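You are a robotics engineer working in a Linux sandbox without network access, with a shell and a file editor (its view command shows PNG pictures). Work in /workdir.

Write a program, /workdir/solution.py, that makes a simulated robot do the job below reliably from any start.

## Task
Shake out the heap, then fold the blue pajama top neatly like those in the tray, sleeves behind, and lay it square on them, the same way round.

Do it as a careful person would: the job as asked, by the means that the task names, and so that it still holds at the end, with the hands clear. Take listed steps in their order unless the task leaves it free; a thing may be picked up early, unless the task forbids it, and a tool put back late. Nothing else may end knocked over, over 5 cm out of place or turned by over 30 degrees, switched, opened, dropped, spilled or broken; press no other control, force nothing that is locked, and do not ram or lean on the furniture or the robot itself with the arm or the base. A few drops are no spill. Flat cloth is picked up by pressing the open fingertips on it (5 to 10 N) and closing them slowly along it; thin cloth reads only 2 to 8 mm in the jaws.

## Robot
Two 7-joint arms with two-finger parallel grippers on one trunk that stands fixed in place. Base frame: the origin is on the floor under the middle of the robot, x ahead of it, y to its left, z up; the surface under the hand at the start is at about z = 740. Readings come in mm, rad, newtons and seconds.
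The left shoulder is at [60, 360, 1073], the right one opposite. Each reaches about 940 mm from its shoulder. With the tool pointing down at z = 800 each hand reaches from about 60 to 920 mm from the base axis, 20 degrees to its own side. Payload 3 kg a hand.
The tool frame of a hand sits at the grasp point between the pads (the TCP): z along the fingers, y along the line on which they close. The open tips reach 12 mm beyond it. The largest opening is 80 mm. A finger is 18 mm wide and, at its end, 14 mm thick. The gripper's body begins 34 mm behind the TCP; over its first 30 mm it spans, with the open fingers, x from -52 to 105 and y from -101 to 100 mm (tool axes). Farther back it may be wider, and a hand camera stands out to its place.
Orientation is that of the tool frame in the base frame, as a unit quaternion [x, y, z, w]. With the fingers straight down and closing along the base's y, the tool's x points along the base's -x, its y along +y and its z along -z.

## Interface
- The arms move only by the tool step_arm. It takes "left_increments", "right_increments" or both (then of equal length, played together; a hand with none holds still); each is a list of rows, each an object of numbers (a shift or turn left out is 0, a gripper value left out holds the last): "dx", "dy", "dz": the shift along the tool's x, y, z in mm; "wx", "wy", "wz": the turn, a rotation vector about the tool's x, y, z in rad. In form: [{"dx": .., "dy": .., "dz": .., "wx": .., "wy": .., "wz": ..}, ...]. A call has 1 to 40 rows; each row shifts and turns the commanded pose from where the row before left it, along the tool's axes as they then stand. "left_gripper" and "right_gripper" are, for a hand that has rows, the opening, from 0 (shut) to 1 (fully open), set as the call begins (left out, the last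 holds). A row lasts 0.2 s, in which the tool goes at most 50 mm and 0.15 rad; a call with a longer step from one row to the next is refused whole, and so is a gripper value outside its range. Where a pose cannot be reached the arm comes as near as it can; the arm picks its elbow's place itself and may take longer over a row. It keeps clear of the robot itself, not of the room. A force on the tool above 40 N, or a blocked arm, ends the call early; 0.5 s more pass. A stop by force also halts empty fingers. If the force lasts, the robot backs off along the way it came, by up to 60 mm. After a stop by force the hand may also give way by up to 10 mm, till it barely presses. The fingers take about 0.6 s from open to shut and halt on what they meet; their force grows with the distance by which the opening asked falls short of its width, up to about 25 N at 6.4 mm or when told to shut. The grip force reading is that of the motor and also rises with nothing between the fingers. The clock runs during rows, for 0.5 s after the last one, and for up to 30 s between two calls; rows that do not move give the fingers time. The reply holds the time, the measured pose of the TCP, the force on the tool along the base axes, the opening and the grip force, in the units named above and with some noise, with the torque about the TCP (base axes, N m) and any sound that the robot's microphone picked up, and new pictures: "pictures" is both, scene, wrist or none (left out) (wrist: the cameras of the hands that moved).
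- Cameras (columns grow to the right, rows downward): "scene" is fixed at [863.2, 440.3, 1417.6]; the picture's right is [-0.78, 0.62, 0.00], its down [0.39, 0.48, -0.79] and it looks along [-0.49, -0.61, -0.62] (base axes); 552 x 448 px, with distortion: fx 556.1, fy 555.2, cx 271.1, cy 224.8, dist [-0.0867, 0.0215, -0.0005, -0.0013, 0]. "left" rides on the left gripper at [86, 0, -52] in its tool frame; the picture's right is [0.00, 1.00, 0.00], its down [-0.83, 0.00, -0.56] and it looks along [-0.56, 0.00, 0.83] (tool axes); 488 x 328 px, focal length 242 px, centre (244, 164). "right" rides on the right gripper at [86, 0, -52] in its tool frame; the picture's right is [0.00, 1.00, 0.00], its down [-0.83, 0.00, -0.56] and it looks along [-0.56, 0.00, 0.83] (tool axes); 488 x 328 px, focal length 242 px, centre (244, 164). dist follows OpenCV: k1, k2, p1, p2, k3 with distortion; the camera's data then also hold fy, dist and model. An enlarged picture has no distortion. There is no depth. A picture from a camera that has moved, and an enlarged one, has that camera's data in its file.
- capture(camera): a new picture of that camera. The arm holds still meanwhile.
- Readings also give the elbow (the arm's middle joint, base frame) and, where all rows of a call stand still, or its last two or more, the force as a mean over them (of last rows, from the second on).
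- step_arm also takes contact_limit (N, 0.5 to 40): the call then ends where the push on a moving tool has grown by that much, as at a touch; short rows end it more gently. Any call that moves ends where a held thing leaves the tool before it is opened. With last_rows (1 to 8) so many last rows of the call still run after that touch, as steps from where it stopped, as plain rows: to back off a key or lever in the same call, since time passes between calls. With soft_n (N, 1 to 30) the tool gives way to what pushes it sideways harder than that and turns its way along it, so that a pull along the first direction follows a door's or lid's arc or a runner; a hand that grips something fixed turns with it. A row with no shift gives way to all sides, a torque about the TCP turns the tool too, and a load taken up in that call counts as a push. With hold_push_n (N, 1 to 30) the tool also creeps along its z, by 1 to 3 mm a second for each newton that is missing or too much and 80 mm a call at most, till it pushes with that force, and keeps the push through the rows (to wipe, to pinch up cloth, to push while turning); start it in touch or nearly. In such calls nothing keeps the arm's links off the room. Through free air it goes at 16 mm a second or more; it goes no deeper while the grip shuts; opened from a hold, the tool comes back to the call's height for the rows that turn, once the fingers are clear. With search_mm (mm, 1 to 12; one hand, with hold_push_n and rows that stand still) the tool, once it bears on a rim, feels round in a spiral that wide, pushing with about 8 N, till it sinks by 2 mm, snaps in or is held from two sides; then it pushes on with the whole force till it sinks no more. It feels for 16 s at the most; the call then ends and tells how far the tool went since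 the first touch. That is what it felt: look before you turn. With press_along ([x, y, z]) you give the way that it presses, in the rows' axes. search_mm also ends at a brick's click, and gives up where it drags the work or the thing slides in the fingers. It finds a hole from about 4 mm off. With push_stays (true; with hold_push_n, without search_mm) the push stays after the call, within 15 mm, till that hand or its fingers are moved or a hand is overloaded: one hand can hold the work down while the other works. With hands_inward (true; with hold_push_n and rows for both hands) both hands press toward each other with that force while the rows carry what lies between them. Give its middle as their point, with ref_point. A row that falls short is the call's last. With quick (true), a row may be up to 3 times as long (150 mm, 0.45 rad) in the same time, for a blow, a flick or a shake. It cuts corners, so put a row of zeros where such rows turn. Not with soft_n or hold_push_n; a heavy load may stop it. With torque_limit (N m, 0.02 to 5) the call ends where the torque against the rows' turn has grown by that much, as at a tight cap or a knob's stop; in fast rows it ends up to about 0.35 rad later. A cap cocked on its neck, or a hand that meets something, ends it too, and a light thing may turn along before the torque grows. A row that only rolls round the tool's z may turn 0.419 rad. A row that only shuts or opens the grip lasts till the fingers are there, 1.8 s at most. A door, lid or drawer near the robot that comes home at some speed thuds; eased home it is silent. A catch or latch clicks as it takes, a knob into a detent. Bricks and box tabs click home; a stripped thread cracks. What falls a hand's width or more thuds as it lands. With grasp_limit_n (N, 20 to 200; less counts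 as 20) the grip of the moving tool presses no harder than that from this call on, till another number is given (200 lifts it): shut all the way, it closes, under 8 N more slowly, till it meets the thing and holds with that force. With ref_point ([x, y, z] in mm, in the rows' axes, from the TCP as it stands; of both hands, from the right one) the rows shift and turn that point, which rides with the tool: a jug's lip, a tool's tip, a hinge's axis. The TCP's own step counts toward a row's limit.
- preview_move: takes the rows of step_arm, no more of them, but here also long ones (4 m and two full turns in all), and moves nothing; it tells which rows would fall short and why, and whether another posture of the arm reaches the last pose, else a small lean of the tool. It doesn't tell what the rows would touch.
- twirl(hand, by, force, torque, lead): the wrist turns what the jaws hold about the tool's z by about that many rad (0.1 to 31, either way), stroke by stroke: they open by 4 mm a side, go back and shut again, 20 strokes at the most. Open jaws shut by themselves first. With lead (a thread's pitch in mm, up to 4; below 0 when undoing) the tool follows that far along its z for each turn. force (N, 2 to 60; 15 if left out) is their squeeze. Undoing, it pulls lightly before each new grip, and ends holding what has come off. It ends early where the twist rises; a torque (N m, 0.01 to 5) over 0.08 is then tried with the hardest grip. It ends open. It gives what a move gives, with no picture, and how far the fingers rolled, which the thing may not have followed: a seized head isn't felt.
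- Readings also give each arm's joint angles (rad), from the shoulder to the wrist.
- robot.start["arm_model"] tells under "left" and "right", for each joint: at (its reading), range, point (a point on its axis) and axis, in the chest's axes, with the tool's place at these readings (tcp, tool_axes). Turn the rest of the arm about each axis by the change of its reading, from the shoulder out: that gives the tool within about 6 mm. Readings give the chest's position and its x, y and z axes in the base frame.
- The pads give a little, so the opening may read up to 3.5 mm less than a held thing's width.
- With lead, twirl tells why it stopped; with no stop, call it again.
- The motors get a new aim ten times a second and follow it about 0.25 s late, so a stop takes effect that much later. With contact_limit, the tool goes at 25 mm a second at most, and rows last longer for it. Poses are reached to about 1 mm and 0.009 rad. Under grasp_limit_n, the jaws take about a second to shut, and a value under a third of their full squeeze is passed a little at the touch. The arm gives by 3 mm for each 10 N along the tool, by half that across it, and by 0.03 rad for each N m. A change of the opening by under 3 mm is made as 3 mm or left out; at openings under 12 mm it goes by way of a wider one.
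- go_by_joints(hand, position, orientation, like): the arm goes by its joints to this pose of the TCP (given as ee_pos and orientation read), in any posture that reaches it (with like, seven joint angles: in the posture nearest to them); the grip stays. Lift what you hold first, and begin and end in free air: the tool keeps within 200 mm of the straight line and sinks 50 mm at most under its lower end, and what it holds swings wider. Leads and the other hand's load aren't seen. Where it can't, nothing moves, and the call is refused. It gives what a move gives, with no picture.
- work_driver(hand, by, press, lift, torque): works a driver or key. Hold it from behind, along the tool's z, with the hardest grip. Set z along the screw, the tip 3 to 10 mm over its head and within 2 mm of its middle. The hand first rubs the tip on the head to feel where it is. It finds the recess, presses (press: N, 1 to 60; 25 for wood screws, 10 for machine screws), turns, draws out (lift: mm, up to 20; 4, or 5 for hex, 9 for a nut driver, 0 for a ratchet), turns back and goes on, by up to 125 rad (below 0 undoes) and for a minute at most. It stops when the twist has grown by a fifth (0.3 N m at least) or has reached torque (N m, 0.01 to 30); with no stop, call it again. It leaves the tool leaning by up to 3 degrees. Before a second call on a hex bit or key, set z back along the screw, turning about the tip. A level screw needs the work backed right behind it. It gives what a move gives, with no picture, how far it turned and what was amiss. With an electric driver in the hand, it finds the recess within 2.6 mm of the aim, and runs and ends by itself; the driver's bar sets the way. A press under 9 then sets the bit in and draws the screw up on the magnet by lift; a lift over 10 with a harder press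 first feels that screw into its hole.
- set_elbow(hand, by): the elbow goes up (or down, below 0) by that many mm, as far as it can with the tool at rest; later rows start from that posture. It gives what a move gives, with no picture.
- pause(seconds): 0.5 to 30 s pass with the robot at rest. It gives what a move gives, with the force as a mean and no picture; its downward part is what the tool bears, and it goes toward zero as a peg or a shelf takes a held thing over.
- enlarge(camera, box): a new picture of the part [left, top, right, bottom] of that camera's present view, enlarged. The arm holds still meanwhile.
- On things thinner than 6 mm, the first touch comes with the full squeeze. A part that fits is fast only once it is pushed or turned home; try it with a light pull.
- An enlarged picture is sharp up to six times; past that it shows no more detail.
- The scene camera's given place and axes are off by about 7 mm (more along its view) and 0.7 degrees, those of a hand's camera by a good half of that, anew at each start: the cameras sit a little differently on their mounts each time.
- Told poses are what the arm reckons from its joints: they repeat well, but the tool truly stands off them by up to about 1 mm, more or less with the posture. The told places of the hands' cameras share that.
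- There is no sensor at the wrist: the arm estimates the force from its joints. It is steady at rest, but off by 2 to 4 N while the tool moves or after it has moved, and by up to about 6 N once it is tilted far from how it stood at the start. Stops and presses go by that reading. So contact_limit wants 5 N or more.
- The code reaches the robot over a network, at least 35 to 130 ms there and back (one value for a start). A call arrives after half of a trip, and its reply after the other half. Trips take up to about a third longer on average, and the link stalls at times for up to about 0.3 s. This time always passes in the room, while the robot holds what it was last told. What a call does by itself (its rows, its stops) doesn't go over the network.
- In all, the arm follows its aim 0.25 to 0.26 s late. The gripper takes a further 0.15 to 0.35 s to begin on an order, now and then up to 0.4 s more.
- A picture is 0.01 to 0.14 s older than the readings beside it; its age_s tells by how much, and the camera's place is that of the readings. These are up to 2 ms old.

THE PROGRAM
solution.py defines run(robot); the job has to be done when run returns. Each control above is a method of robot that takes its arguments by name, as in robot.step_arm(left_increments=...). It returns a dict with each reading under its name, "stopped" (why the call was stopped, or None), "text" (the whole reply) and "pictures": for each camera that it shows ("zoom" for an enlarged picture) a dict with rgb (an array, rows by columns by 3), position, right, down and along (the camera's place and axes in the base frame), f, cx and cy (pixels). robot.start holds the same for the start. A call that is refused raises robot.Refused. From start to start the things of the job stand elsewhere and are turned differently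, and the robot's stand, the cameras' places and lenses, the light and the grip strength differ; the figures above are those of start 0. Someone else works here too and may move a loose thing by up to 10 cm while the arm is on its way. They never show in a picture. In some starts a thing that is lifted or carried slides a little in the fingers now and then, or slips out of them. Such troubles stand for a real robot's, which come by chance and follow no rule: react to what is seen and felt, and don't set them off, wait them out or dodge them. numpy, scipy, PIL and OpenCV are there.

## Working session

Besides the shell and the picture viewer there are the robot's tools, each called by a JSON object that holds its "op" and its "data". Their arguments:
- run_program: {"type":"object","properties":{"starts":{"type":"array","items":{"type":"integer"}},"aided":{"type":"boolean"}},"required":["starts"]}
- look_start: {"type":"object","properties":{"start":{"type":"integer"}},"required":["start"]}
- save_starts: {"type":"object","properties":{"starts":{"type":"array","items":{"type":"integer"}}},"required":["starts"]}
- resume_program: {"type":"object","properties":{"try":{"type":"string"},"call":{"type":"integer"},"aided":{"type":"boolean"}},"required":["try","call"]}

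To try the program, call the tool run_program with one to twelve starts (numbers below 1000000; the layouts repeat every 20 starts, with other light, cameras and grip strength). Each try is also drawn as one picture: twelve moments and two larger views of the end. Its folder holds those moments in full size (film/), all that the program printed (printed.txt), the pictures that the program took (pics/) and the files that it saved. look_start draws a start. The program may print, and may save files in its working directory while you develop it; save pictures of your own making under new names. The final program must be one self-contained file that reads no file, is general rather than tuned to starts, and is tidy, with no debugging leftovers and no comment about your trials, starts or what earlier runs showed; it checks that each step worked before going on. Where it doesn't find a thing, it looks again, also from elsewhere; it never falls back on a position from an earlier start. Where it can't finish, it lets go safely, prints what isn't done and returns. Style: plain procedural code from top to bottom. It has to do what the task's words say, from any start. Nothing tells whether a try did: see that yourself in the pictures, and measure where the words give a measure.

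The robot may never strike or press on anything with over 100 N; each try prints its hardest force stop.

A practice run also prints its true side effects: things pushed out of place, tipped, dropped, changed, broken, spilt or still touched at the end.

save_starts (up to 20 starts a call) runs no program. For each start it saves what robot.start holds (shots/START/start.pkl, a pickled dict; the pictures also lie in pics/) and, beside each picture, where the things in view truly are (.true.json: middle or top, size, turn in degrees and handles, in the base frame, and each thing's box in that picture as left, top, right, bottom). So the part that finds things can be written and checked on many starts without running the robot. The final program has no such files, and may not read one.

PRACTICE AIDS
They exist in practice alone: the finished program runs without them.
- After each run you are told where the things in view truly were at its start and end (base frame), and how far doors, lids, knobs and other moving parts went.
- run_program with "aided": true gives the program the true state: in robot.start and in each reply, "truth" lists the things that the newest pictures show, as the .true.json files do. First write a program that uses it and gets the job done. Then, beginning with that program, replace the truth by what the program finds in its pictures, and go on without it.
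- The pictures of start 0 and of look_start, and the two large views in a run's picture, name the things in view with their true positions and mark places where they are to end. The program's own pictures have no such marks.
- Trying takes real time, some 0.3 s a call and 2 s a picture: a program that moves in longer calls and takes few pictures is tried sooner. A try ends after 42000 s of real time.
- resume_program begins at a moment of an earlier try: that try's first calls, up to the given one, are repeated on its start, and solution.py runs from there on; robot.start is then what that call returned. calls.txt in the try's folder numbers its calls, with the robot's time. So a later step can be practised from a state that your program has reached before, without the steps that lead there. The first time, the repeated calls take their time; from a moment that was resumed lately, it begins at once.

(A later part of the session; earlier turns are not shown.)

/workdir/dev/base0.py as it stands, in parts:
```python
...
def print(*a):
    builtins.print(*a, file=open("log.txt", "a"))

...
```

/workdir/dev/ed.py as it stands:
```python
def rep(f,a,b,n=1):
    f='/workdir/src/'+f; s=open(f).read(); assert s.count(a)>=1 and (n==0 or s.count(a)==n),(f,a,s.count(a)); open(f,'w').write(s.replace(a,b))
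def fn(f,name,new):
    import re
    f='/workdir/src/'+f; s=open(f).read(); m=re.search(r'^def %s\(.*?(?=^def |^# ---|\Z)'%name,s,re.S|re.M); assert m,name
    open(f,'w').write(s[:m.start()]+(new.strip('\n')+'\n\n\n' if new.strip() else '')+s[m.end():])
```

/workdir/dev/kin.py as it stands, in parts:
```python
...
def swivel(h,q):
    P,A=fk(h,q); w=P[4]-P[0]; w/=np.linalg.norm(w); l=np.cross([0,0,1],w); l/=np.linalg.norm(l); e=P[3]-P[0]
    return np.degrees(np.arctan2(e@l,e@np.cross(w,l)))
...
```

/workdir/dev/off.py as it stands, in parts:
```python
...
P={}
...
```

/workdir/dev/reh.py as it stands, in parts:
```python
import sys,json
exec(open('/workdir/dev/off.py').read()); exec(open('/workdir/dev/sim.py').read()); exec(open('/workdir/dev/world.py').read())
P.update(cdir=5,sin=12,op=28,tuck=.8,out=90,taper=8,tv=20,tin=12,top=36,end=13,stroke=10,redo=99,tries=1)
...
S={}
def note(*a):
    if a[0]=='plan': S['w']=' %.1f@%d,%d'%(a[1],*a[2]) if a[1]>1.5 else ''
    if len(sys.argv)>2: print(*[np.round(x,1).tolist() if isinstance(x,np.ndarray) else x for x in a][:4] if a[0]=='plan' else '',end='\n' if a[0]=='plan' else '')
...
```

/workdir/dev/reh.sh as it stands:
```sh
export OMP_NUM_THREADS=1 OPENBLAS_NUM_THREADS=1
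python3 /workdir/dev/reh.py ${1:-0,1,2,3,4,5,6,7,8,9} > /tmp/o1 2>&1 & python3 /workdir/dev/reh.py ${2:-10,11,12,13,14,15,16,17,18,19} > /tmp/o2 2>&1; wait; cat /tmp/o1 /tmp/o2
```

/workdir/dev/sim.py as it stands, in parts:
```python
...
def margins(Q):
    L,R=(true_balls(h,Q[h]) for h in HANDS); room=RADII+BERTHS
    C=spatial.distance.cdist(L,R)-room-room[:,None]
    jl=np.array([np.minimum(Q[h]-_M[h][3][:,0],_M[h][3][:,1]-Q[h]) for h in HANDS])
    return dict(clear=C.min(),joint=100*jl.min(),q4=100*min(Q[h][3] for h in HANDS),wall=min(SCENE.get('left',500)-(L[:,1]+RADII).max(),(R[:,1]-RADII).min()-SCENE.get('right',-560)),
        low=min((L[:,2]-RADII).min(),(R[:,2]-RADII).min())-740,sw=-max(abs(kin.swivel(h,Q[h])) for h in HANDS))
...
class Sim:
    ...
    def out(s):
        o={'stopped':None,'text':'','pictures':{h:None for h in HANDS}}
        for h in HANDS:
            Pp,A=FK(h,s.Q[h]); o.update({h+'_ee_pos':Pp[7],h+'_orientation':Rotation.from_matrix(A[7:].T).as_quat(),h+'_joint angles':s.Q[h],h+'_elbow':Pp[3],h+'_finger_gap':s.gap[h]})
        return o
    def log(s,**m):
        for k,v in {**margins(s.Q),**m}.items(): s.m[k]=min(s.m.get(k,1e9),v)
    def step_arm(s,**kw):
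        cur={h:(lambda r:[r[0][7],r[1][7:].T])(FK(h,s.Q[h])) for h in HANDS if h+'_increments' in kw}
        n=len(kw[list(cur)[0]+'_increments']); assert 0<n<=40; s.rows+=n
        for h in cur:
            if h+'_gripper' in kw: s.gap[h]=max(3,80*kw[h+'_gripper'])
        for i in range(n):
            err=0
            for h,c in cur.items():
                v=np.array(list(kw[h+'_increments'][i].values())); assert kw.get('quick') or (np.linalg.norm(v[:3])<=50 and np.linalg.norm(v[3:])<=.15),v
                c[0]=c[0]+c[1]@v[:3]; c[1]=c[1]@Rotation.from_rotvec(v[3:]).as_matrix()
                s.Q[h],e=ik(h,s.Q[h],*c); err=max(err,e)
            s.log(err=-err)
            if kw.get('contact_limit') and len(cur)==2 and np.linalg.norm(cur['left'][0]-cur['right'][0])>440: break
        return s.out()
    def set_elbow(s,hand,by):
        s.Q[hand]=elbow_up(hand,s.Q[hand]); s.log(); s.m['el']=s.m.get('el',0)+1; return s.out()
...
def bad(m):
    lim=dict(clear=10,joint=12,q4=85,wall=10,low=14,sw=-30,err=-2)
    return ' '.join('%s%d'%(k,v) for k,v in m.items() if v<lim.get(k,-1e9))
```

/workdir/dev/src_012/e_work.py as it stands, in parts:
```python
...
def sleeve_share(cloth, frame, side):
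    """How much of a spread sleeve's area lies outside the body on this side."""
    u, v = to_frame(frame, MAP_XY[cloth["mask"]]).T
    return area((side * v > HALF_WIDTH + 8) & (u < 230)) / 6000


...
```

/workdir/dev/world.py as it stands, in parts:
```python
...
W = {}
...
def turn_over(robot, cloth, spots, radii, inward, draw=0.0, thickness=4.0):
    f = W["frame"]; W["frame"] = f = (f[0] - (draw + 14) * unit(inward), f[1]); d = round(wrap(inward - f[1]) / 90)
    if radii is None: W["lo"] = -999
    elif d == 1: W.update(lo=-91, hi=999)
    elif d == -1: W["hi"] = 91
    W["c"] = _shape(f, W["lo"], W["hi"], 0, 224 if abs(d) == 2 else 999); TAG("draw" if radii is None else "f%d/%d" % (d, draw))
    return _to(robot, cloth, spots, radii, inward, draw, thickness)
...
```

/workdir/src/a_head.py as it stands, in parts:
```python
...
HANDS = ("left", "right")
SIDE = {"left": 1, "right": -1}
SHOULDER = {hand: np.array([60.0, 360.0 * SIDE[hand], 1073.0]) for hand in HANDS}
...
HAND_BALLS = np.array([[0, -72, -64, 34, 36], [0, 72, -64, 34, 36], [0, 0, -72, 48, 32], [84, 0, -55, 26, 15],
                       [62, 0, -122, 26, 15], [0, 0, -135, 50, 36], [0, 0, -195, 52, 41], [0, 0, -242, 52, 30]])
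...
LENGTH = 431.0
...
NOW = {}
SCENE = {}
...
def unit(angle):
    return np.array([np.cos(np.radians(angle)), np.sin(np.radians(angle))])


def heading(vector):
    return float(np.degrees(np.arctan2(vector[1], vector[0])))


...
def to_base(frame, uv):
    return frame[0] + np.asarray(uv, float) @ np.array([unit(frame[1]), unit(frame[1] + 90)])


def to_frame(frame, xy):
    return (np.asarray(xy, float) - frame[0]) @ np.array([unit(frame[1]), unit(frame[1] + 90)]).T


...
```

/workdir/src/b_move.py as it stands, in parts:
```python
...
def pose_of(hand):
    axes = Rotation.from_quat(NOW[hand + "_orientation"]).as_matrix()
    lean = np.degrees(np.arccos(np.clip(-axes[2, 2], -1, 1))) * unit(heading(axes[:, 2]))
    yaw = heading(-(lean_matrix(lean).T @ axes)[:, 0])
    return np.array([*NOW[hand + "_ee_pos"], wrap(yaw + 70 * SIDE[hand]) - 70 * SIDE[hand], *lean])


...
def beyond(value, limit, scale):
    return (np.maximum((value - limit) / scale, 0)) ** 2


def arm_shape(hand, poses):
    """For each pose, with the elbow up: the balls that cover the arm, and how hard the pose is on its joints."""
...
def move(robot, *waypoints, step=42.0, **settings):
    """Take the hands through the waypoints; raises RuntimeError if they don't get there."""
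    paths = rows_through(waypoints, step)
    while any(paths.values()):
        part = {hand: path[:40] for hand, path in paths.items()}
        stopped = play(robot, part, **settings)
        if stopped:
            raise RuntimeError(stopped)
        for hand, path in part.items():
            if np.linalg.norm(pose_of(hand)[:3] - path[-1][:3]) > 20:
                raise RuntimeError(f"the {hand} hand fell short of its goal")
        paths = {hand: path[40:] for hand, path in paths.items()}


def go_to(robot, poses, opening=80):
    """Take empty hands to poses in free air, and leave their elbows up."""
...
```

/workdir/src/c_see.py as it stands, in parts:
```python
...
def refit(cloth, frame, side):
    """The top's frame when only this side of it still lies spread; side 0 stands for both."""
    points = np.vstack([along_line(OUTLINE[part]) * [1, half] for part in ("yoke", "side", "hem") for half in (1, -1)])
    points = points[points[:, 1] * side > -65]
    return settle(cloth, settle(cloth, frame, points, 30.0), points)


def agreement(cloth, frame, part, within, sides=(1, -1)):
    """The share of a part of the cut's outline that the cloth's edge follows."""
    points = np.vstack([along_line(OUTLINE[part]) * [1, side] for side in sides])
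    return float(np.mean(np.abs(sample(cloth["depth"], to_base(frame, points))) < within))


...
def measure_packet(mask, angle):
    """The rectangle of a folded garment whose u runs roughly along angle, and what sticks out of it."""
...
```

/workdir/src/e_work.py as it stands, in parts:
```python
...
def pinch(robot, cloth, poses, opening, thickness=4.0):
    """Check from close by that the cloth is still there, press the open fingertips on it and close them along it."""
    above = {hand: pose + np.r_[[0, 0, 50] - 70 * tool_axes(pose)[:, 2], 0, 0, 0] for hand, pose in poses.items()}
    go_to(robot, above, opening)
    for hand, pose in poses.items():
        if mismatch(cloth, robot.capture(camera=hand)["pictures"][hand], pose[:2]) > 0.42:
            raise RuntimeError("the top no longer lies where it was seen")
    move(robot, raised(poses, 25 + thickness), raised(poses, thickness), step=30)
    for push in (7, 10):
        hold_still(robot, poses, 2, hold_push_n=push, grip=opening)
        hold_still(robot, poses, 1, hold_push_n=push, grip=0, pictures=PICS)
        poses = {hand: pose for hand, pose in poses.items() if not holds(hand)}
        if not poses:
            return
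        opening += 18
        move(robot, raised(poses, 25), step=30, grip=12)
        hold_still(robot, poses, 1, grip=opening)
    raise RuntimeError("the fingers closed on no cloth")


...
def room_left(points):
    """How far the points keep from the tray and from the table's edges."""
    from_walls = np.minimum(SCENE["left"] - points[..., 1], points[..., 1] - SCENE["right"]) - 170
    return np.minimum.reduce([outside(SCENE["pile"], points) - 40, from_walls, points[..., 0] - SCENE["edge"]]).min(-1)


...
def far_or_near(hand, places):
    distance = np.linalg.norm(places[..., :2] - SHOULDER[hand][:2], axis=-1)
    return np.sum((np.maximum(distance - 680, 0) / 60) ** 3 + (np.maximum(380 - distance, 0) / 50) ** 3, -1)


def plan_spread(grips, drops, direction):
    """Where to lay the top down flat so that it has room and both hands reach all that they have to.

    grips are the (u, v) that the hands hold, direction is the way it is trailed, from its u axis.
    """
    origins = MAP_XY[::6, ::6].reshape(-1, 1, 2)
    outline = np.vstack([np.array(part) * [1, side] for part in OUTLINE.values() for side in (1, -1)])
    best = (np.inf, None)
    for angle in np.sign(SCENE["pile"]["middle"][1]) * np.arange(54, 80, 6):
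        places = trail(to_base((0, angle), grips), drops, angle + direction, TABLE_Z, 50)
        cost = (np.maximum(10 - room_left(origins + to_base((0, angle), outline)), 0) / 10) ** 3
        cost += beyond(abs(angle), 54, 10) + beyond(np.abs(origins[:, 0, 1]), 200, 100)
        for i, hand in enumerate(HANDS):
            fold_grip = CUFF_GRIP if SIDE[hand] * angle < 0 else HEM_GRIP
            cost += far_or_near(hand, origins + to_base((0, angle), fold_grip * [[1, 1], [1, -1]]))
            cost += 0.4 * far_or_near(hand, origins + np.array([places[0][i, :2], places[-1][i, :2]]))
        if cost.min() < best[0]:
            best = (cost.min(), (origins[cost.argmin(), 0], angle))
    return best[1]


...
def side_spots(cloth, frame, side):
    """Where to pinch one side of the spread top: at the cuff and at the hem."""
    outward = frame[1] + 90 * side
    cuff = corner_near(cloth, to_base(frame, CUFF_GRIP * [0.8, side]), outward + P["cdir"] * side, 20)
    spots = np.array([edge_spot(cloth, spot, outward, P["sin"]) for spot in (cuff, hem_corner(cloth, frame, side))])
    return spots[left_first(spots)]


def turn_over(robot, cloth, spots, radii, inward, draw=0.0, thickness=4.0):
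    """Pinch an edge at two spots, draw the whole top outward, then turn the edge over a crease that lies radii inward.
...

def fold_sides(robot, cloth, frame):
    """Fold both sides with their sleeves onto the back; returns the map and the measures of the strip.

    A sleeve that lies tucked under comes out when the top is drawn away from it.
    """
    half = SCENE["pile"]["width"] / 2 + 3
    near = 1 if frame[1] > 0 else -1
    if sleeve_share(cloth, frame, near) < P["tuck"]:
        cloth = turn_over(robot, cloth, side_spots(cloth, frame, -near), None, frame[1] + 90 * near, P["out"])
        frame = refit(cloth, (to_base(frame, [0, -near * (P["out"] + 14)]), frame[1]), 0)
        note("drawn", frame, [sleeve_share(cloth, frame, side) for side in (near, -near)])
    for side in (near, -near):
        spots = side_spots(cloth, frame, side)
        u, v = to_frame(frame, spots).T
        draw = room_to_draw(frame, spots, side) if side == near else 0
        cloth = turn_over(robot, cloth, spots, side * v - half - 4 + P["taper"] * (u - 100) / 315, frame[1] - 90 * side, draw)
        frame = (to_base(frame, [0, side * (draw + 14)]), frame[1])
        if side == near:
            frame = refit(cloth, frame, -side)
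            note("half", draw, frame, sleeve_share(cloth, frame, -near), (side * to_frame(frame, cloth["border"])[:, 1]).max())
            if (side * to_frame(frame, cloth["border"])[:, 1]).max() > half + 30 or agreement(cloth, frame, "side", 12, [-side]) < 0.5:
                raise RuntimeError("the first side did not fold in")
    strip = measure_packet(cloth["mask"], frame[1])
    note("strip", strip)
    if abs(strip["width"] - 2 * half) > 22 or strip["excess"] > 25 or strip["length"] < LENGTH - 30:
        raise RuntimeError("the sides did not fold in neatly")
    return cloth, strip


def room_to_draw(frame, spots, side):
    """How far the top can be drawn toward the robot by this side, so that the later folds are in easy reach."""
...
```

```bash
cd /workdir && cat > /tmp/e.py <<'E'
exec(open('/workdir/dev/ed.py').read())
fn('e_work.py','fold_sides','''
def fold_sides(robot, cloth, frame):
    """Fold both sides with their sleeves onto the back; returns the map and the measures of the strip.

    A sleeve that lies tucked under comes out when the top is drawn along the table by its other side.
    """
    half = SCENE["pile"]["width"] / 2 + 3
    far = 1 if frame[1] < 0 else -1
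    if sleeve_share(cloth, frame, far) < P["tuck"]:
        cloth = turn_over(robot, cloth, side_spots(cloth, frame, -far), None, frame[1] + 90 * far, P["out"])
        frame = refit(cloth, (to_base(frame, [0, -far * (P["out"] + 14)]), frame[1]), 0)
        note("drawn", frame, [sleeve_share(cloth, frame, side) for side in (far, -far)])
    for side in (far, -far):
        spots = side_spots(cloth, frame, side)
        u, v = to_frame(frame, spots).T
        draw = room_to_draw(frame, spots, side, P["out2"] if side == far else 0)
        cloth = turn_over(robot, cloth, spots, side * v - half - 4 + P["taper"] * (u - 100) / 315, frame[1] - 90 * side, draw)
        frame = (to_base(frame, [0, side * (draw + 14)]), frame[1])
        if side == far:
            frame = refit(cloth, frame, -side)
            note("half", draw, frame, sleeve_share(cloth, frame, -far), (side * to_frame(frame, cloth["border"])[:, 1]).max())
            if (side * to_frame(frame, cloth["border"])[:, 1]).max() > half + 30 or agreement(cloth, frame, "side", 12, [-side]) < 0.5:
                raise RuntimeError("the first side did not fold in")
    strip = measure_packet(cloth["mask"], frame[1])
    note("strip", draw, strip)
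    if abs(strip["width"] - 2 * half) > 22 or strip["excess"] > 25 or strip["length"] < LENGTH - 30:
        raise RuntimeError("the sides did not fold in neatly")
    return cloth, strip
''')
fn('e_work.py','room_to_draw','')
rep('e_work.py','def fold_sides(','''def room_to_draw(frame, spots, side, wish):
    """How far to draw the top by this side: about as wished, but so that it has room and the later folds are in reach."""
    draws = np.r_[0, np.arange(40, 200, 10)]
    shifts = np.outer(draws, unit(frame[1] + 90 * side))[:, None]
    rest = to_base(frame, np.array([[0, 100], [LENGTH / 2, 100], [LENGTH, 100], [103, -247]]) * [1, side])
    cost = beyond(room_left(shifts + rest), 15, -6) + ((draws - wish) / 60) ** 2
    for hand, spot in zip(HANDS, spots):
        cost += far_or_near(hand, shifts + spot) + beyond((shifts + spot)[:, 0, 0], 290, -20)
        cost += 0 if wish else 2 * far_or_near(hand, shifts + to_base(frame, [LENGTH, 70 * SIDE[hand]]))
    return draws[np.argmin(cost)]


def fold_sides(''')
rep('e_work.py','''        cost += beyond(abs(angle), 54, 10) + beyond(np.abs(origins[:, 0, 1]), 200, 100)
''','''        cost += beyond(abs(angle), 54, 10) + beyond(np.abs(origins[:, 0, 1]), 200, 100)
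        cost += beyond((origins + to_base((0, angle), outline))[..., 0].min(1), 300, -30)
''')
rep('b_move.py','''                raise RuntimeError(f"the {hand} hand fell short of its goal")
''','''                raise RuntimeError(f"the {hand} hand fell short of its goal")
            wrist = arm_shape(hand, path[-1][None])[0][0, len(HAND_BALLS)] - SHOULDER[hand]
            if abs((NOW[hand + "_elbow"] - SHOULDER[hand])[:2] @ unit(heading(wrist) + 90)) > 60:
                NOW.update(robot.set_elbow(hand=hand, by=200))
''')
rep('b_move.py','Take the hands through the waypoints;','Take the hands through the waypoints, keeping the elbows up;')
fn('b_move.py','go_to','')
import re
for f in ('d_look.py','e_work.py'):
    s=open('/workdir/src/'+f).read()
    s=s.replace('go_to(robot, above, opening)','move(robot, above, grip=opening)')
    s=re.sub(r'go_to\(robot, (.*)\)\n',r'move(robot, \1, grip=80)\n',s); open('/workdir/src/'+f,'w').write(s)
s=open('/workdir/dev/world.py').read()
s=s.replace('''W["lo"] = -999
    elif d == 1: W.update(lo=-91, hi=999)
    elif d == -1: W["hi"] = 91''','''W["hi"] = 999
    elif d == 1: W["lo"] = -91
    elif d == -1: W.update(lo=-999, hi=91)''')
open('/workdir/dev/world.py','w').write(s)
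s=open('/workdir/dev/reh.py').read().replace('out=90,','out=90,out2=90,'); open('/workdir/dev/reh.py','w').write(s)
s=open('/workdir/dev/sim.py').read()
s=s.replace("            s.log(err=-err)\n","            s.log(err=-err)\n            if len(sys.argv)>2 and bad(margins(s.Q)): NOW.update(s.out()); print('   ',S['t'],i,n,bad(margins(s.Q)),*[np.round(pose_of(h)).astype(int).tolist()+np.round(s.Q[h],1).tolist()+[round(kin.swivel(h,s.Q[h]))] for h in HANDS])\n")
open('/workdir/dev/sim.py','w').write(s)
E
python3 /tmp/e.py; bash dev/reh.sh
```

```text
0 [408. 244.] -60.0  |spread clear-12 |f-1/60  |stack 2.1@0,7 clear4 wall-58 sw-43
1 [480. 376.] -72.0  |survey wall-2 |f1/0 2.4@0,3 joint-15 err-14 |f-2/0 2.1@6,24 clear9 |stack 2.1@0,24 
2 [480. 280.] -72.0  |f-1/40  |f1/70  |f-2/0 2.2@0,7  |stack 1.8@0,7 
3 [408. 244.] -60.0  |spread clear8 |f-1/100 
4 [552. 292.] -78.0  |f1/80  |f-2/0 3.1@0,7  |stack 2.2@0,7 clear-1
5 [468. 268.] -66.0  |spread 1.8@10,0  |f1/50  |f-2/0 1.7@6,24  |stack 1.8@0,7 
6 [468. 268.] -66.0  |spread 1.8@10,0  |f1/50  |f-2/0 1.7@6,24  |stack 1.7@0,7 
7 [408. 244.] -60.0  |spread clear9 |f-1/60  |stack 6.5@12,28  FAIL the pile is out of reach
8 [456. 268.] -66.0  |f1/40  |f2/0 1.7@6,28  |stack 1.9@0,7 clear8 |end wall-54
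9 [408. 244.] -60.0  |survey wall7 |spread clear-4 |f-1/100  |stack 1.5@12,24 joint11
10 [480. 280.] -72.0  |f-1/40  |f1/70  |f-2/0 2.2@0,7  |stack 1.9@0,7 
11 [432. 292.] -66.0  |spread clear9 |f2/0 1.7@6,24  |stack 1.8@11,24 joint11
12 [408. 244.] -60.0  |spread clear-6 |f-1/60  |stack 2.8@12,23 clear8
13 [408. 244.] -60.0  |spread clear-22 |f-1/100  |stack clear9
14 [408. 244.] -60.0  |spread clear-10 |f-1/60  |stack 2.4@13,5 clear6 joint8 sw-41
15 [552. 316.] -78.0  |spread 2.1@11,0  |f1/50  |f2/0 2.5@0,7 q484 |stack 2.1@0,24 clear9
16 [552. 292.] -78.0  |survey wall5 |f1/80  |f-2/0 3.1@0,7  |stack 2.1@0,7 
17 [480. 340.] -72.0  |f-1/40  |f1/40  |f-2/0 2.2@6,24 clear8 joint4 |stack 1.9@0,24 
18 [432. 292.] -66.0  |spread clear7 |f2/0 1.7@6,24  |stack 1.5@0,7 joint11
19 [504. 388.] -78.0  |survey wall-15 |f1/0 3.1@0,3 joint-51 sw-30 |f2/0 2.4@6,24 joint-58 |stack 2.5@0,24 clear3 joint-102 wall1 |end joint-98 wall-37 sw-33
```

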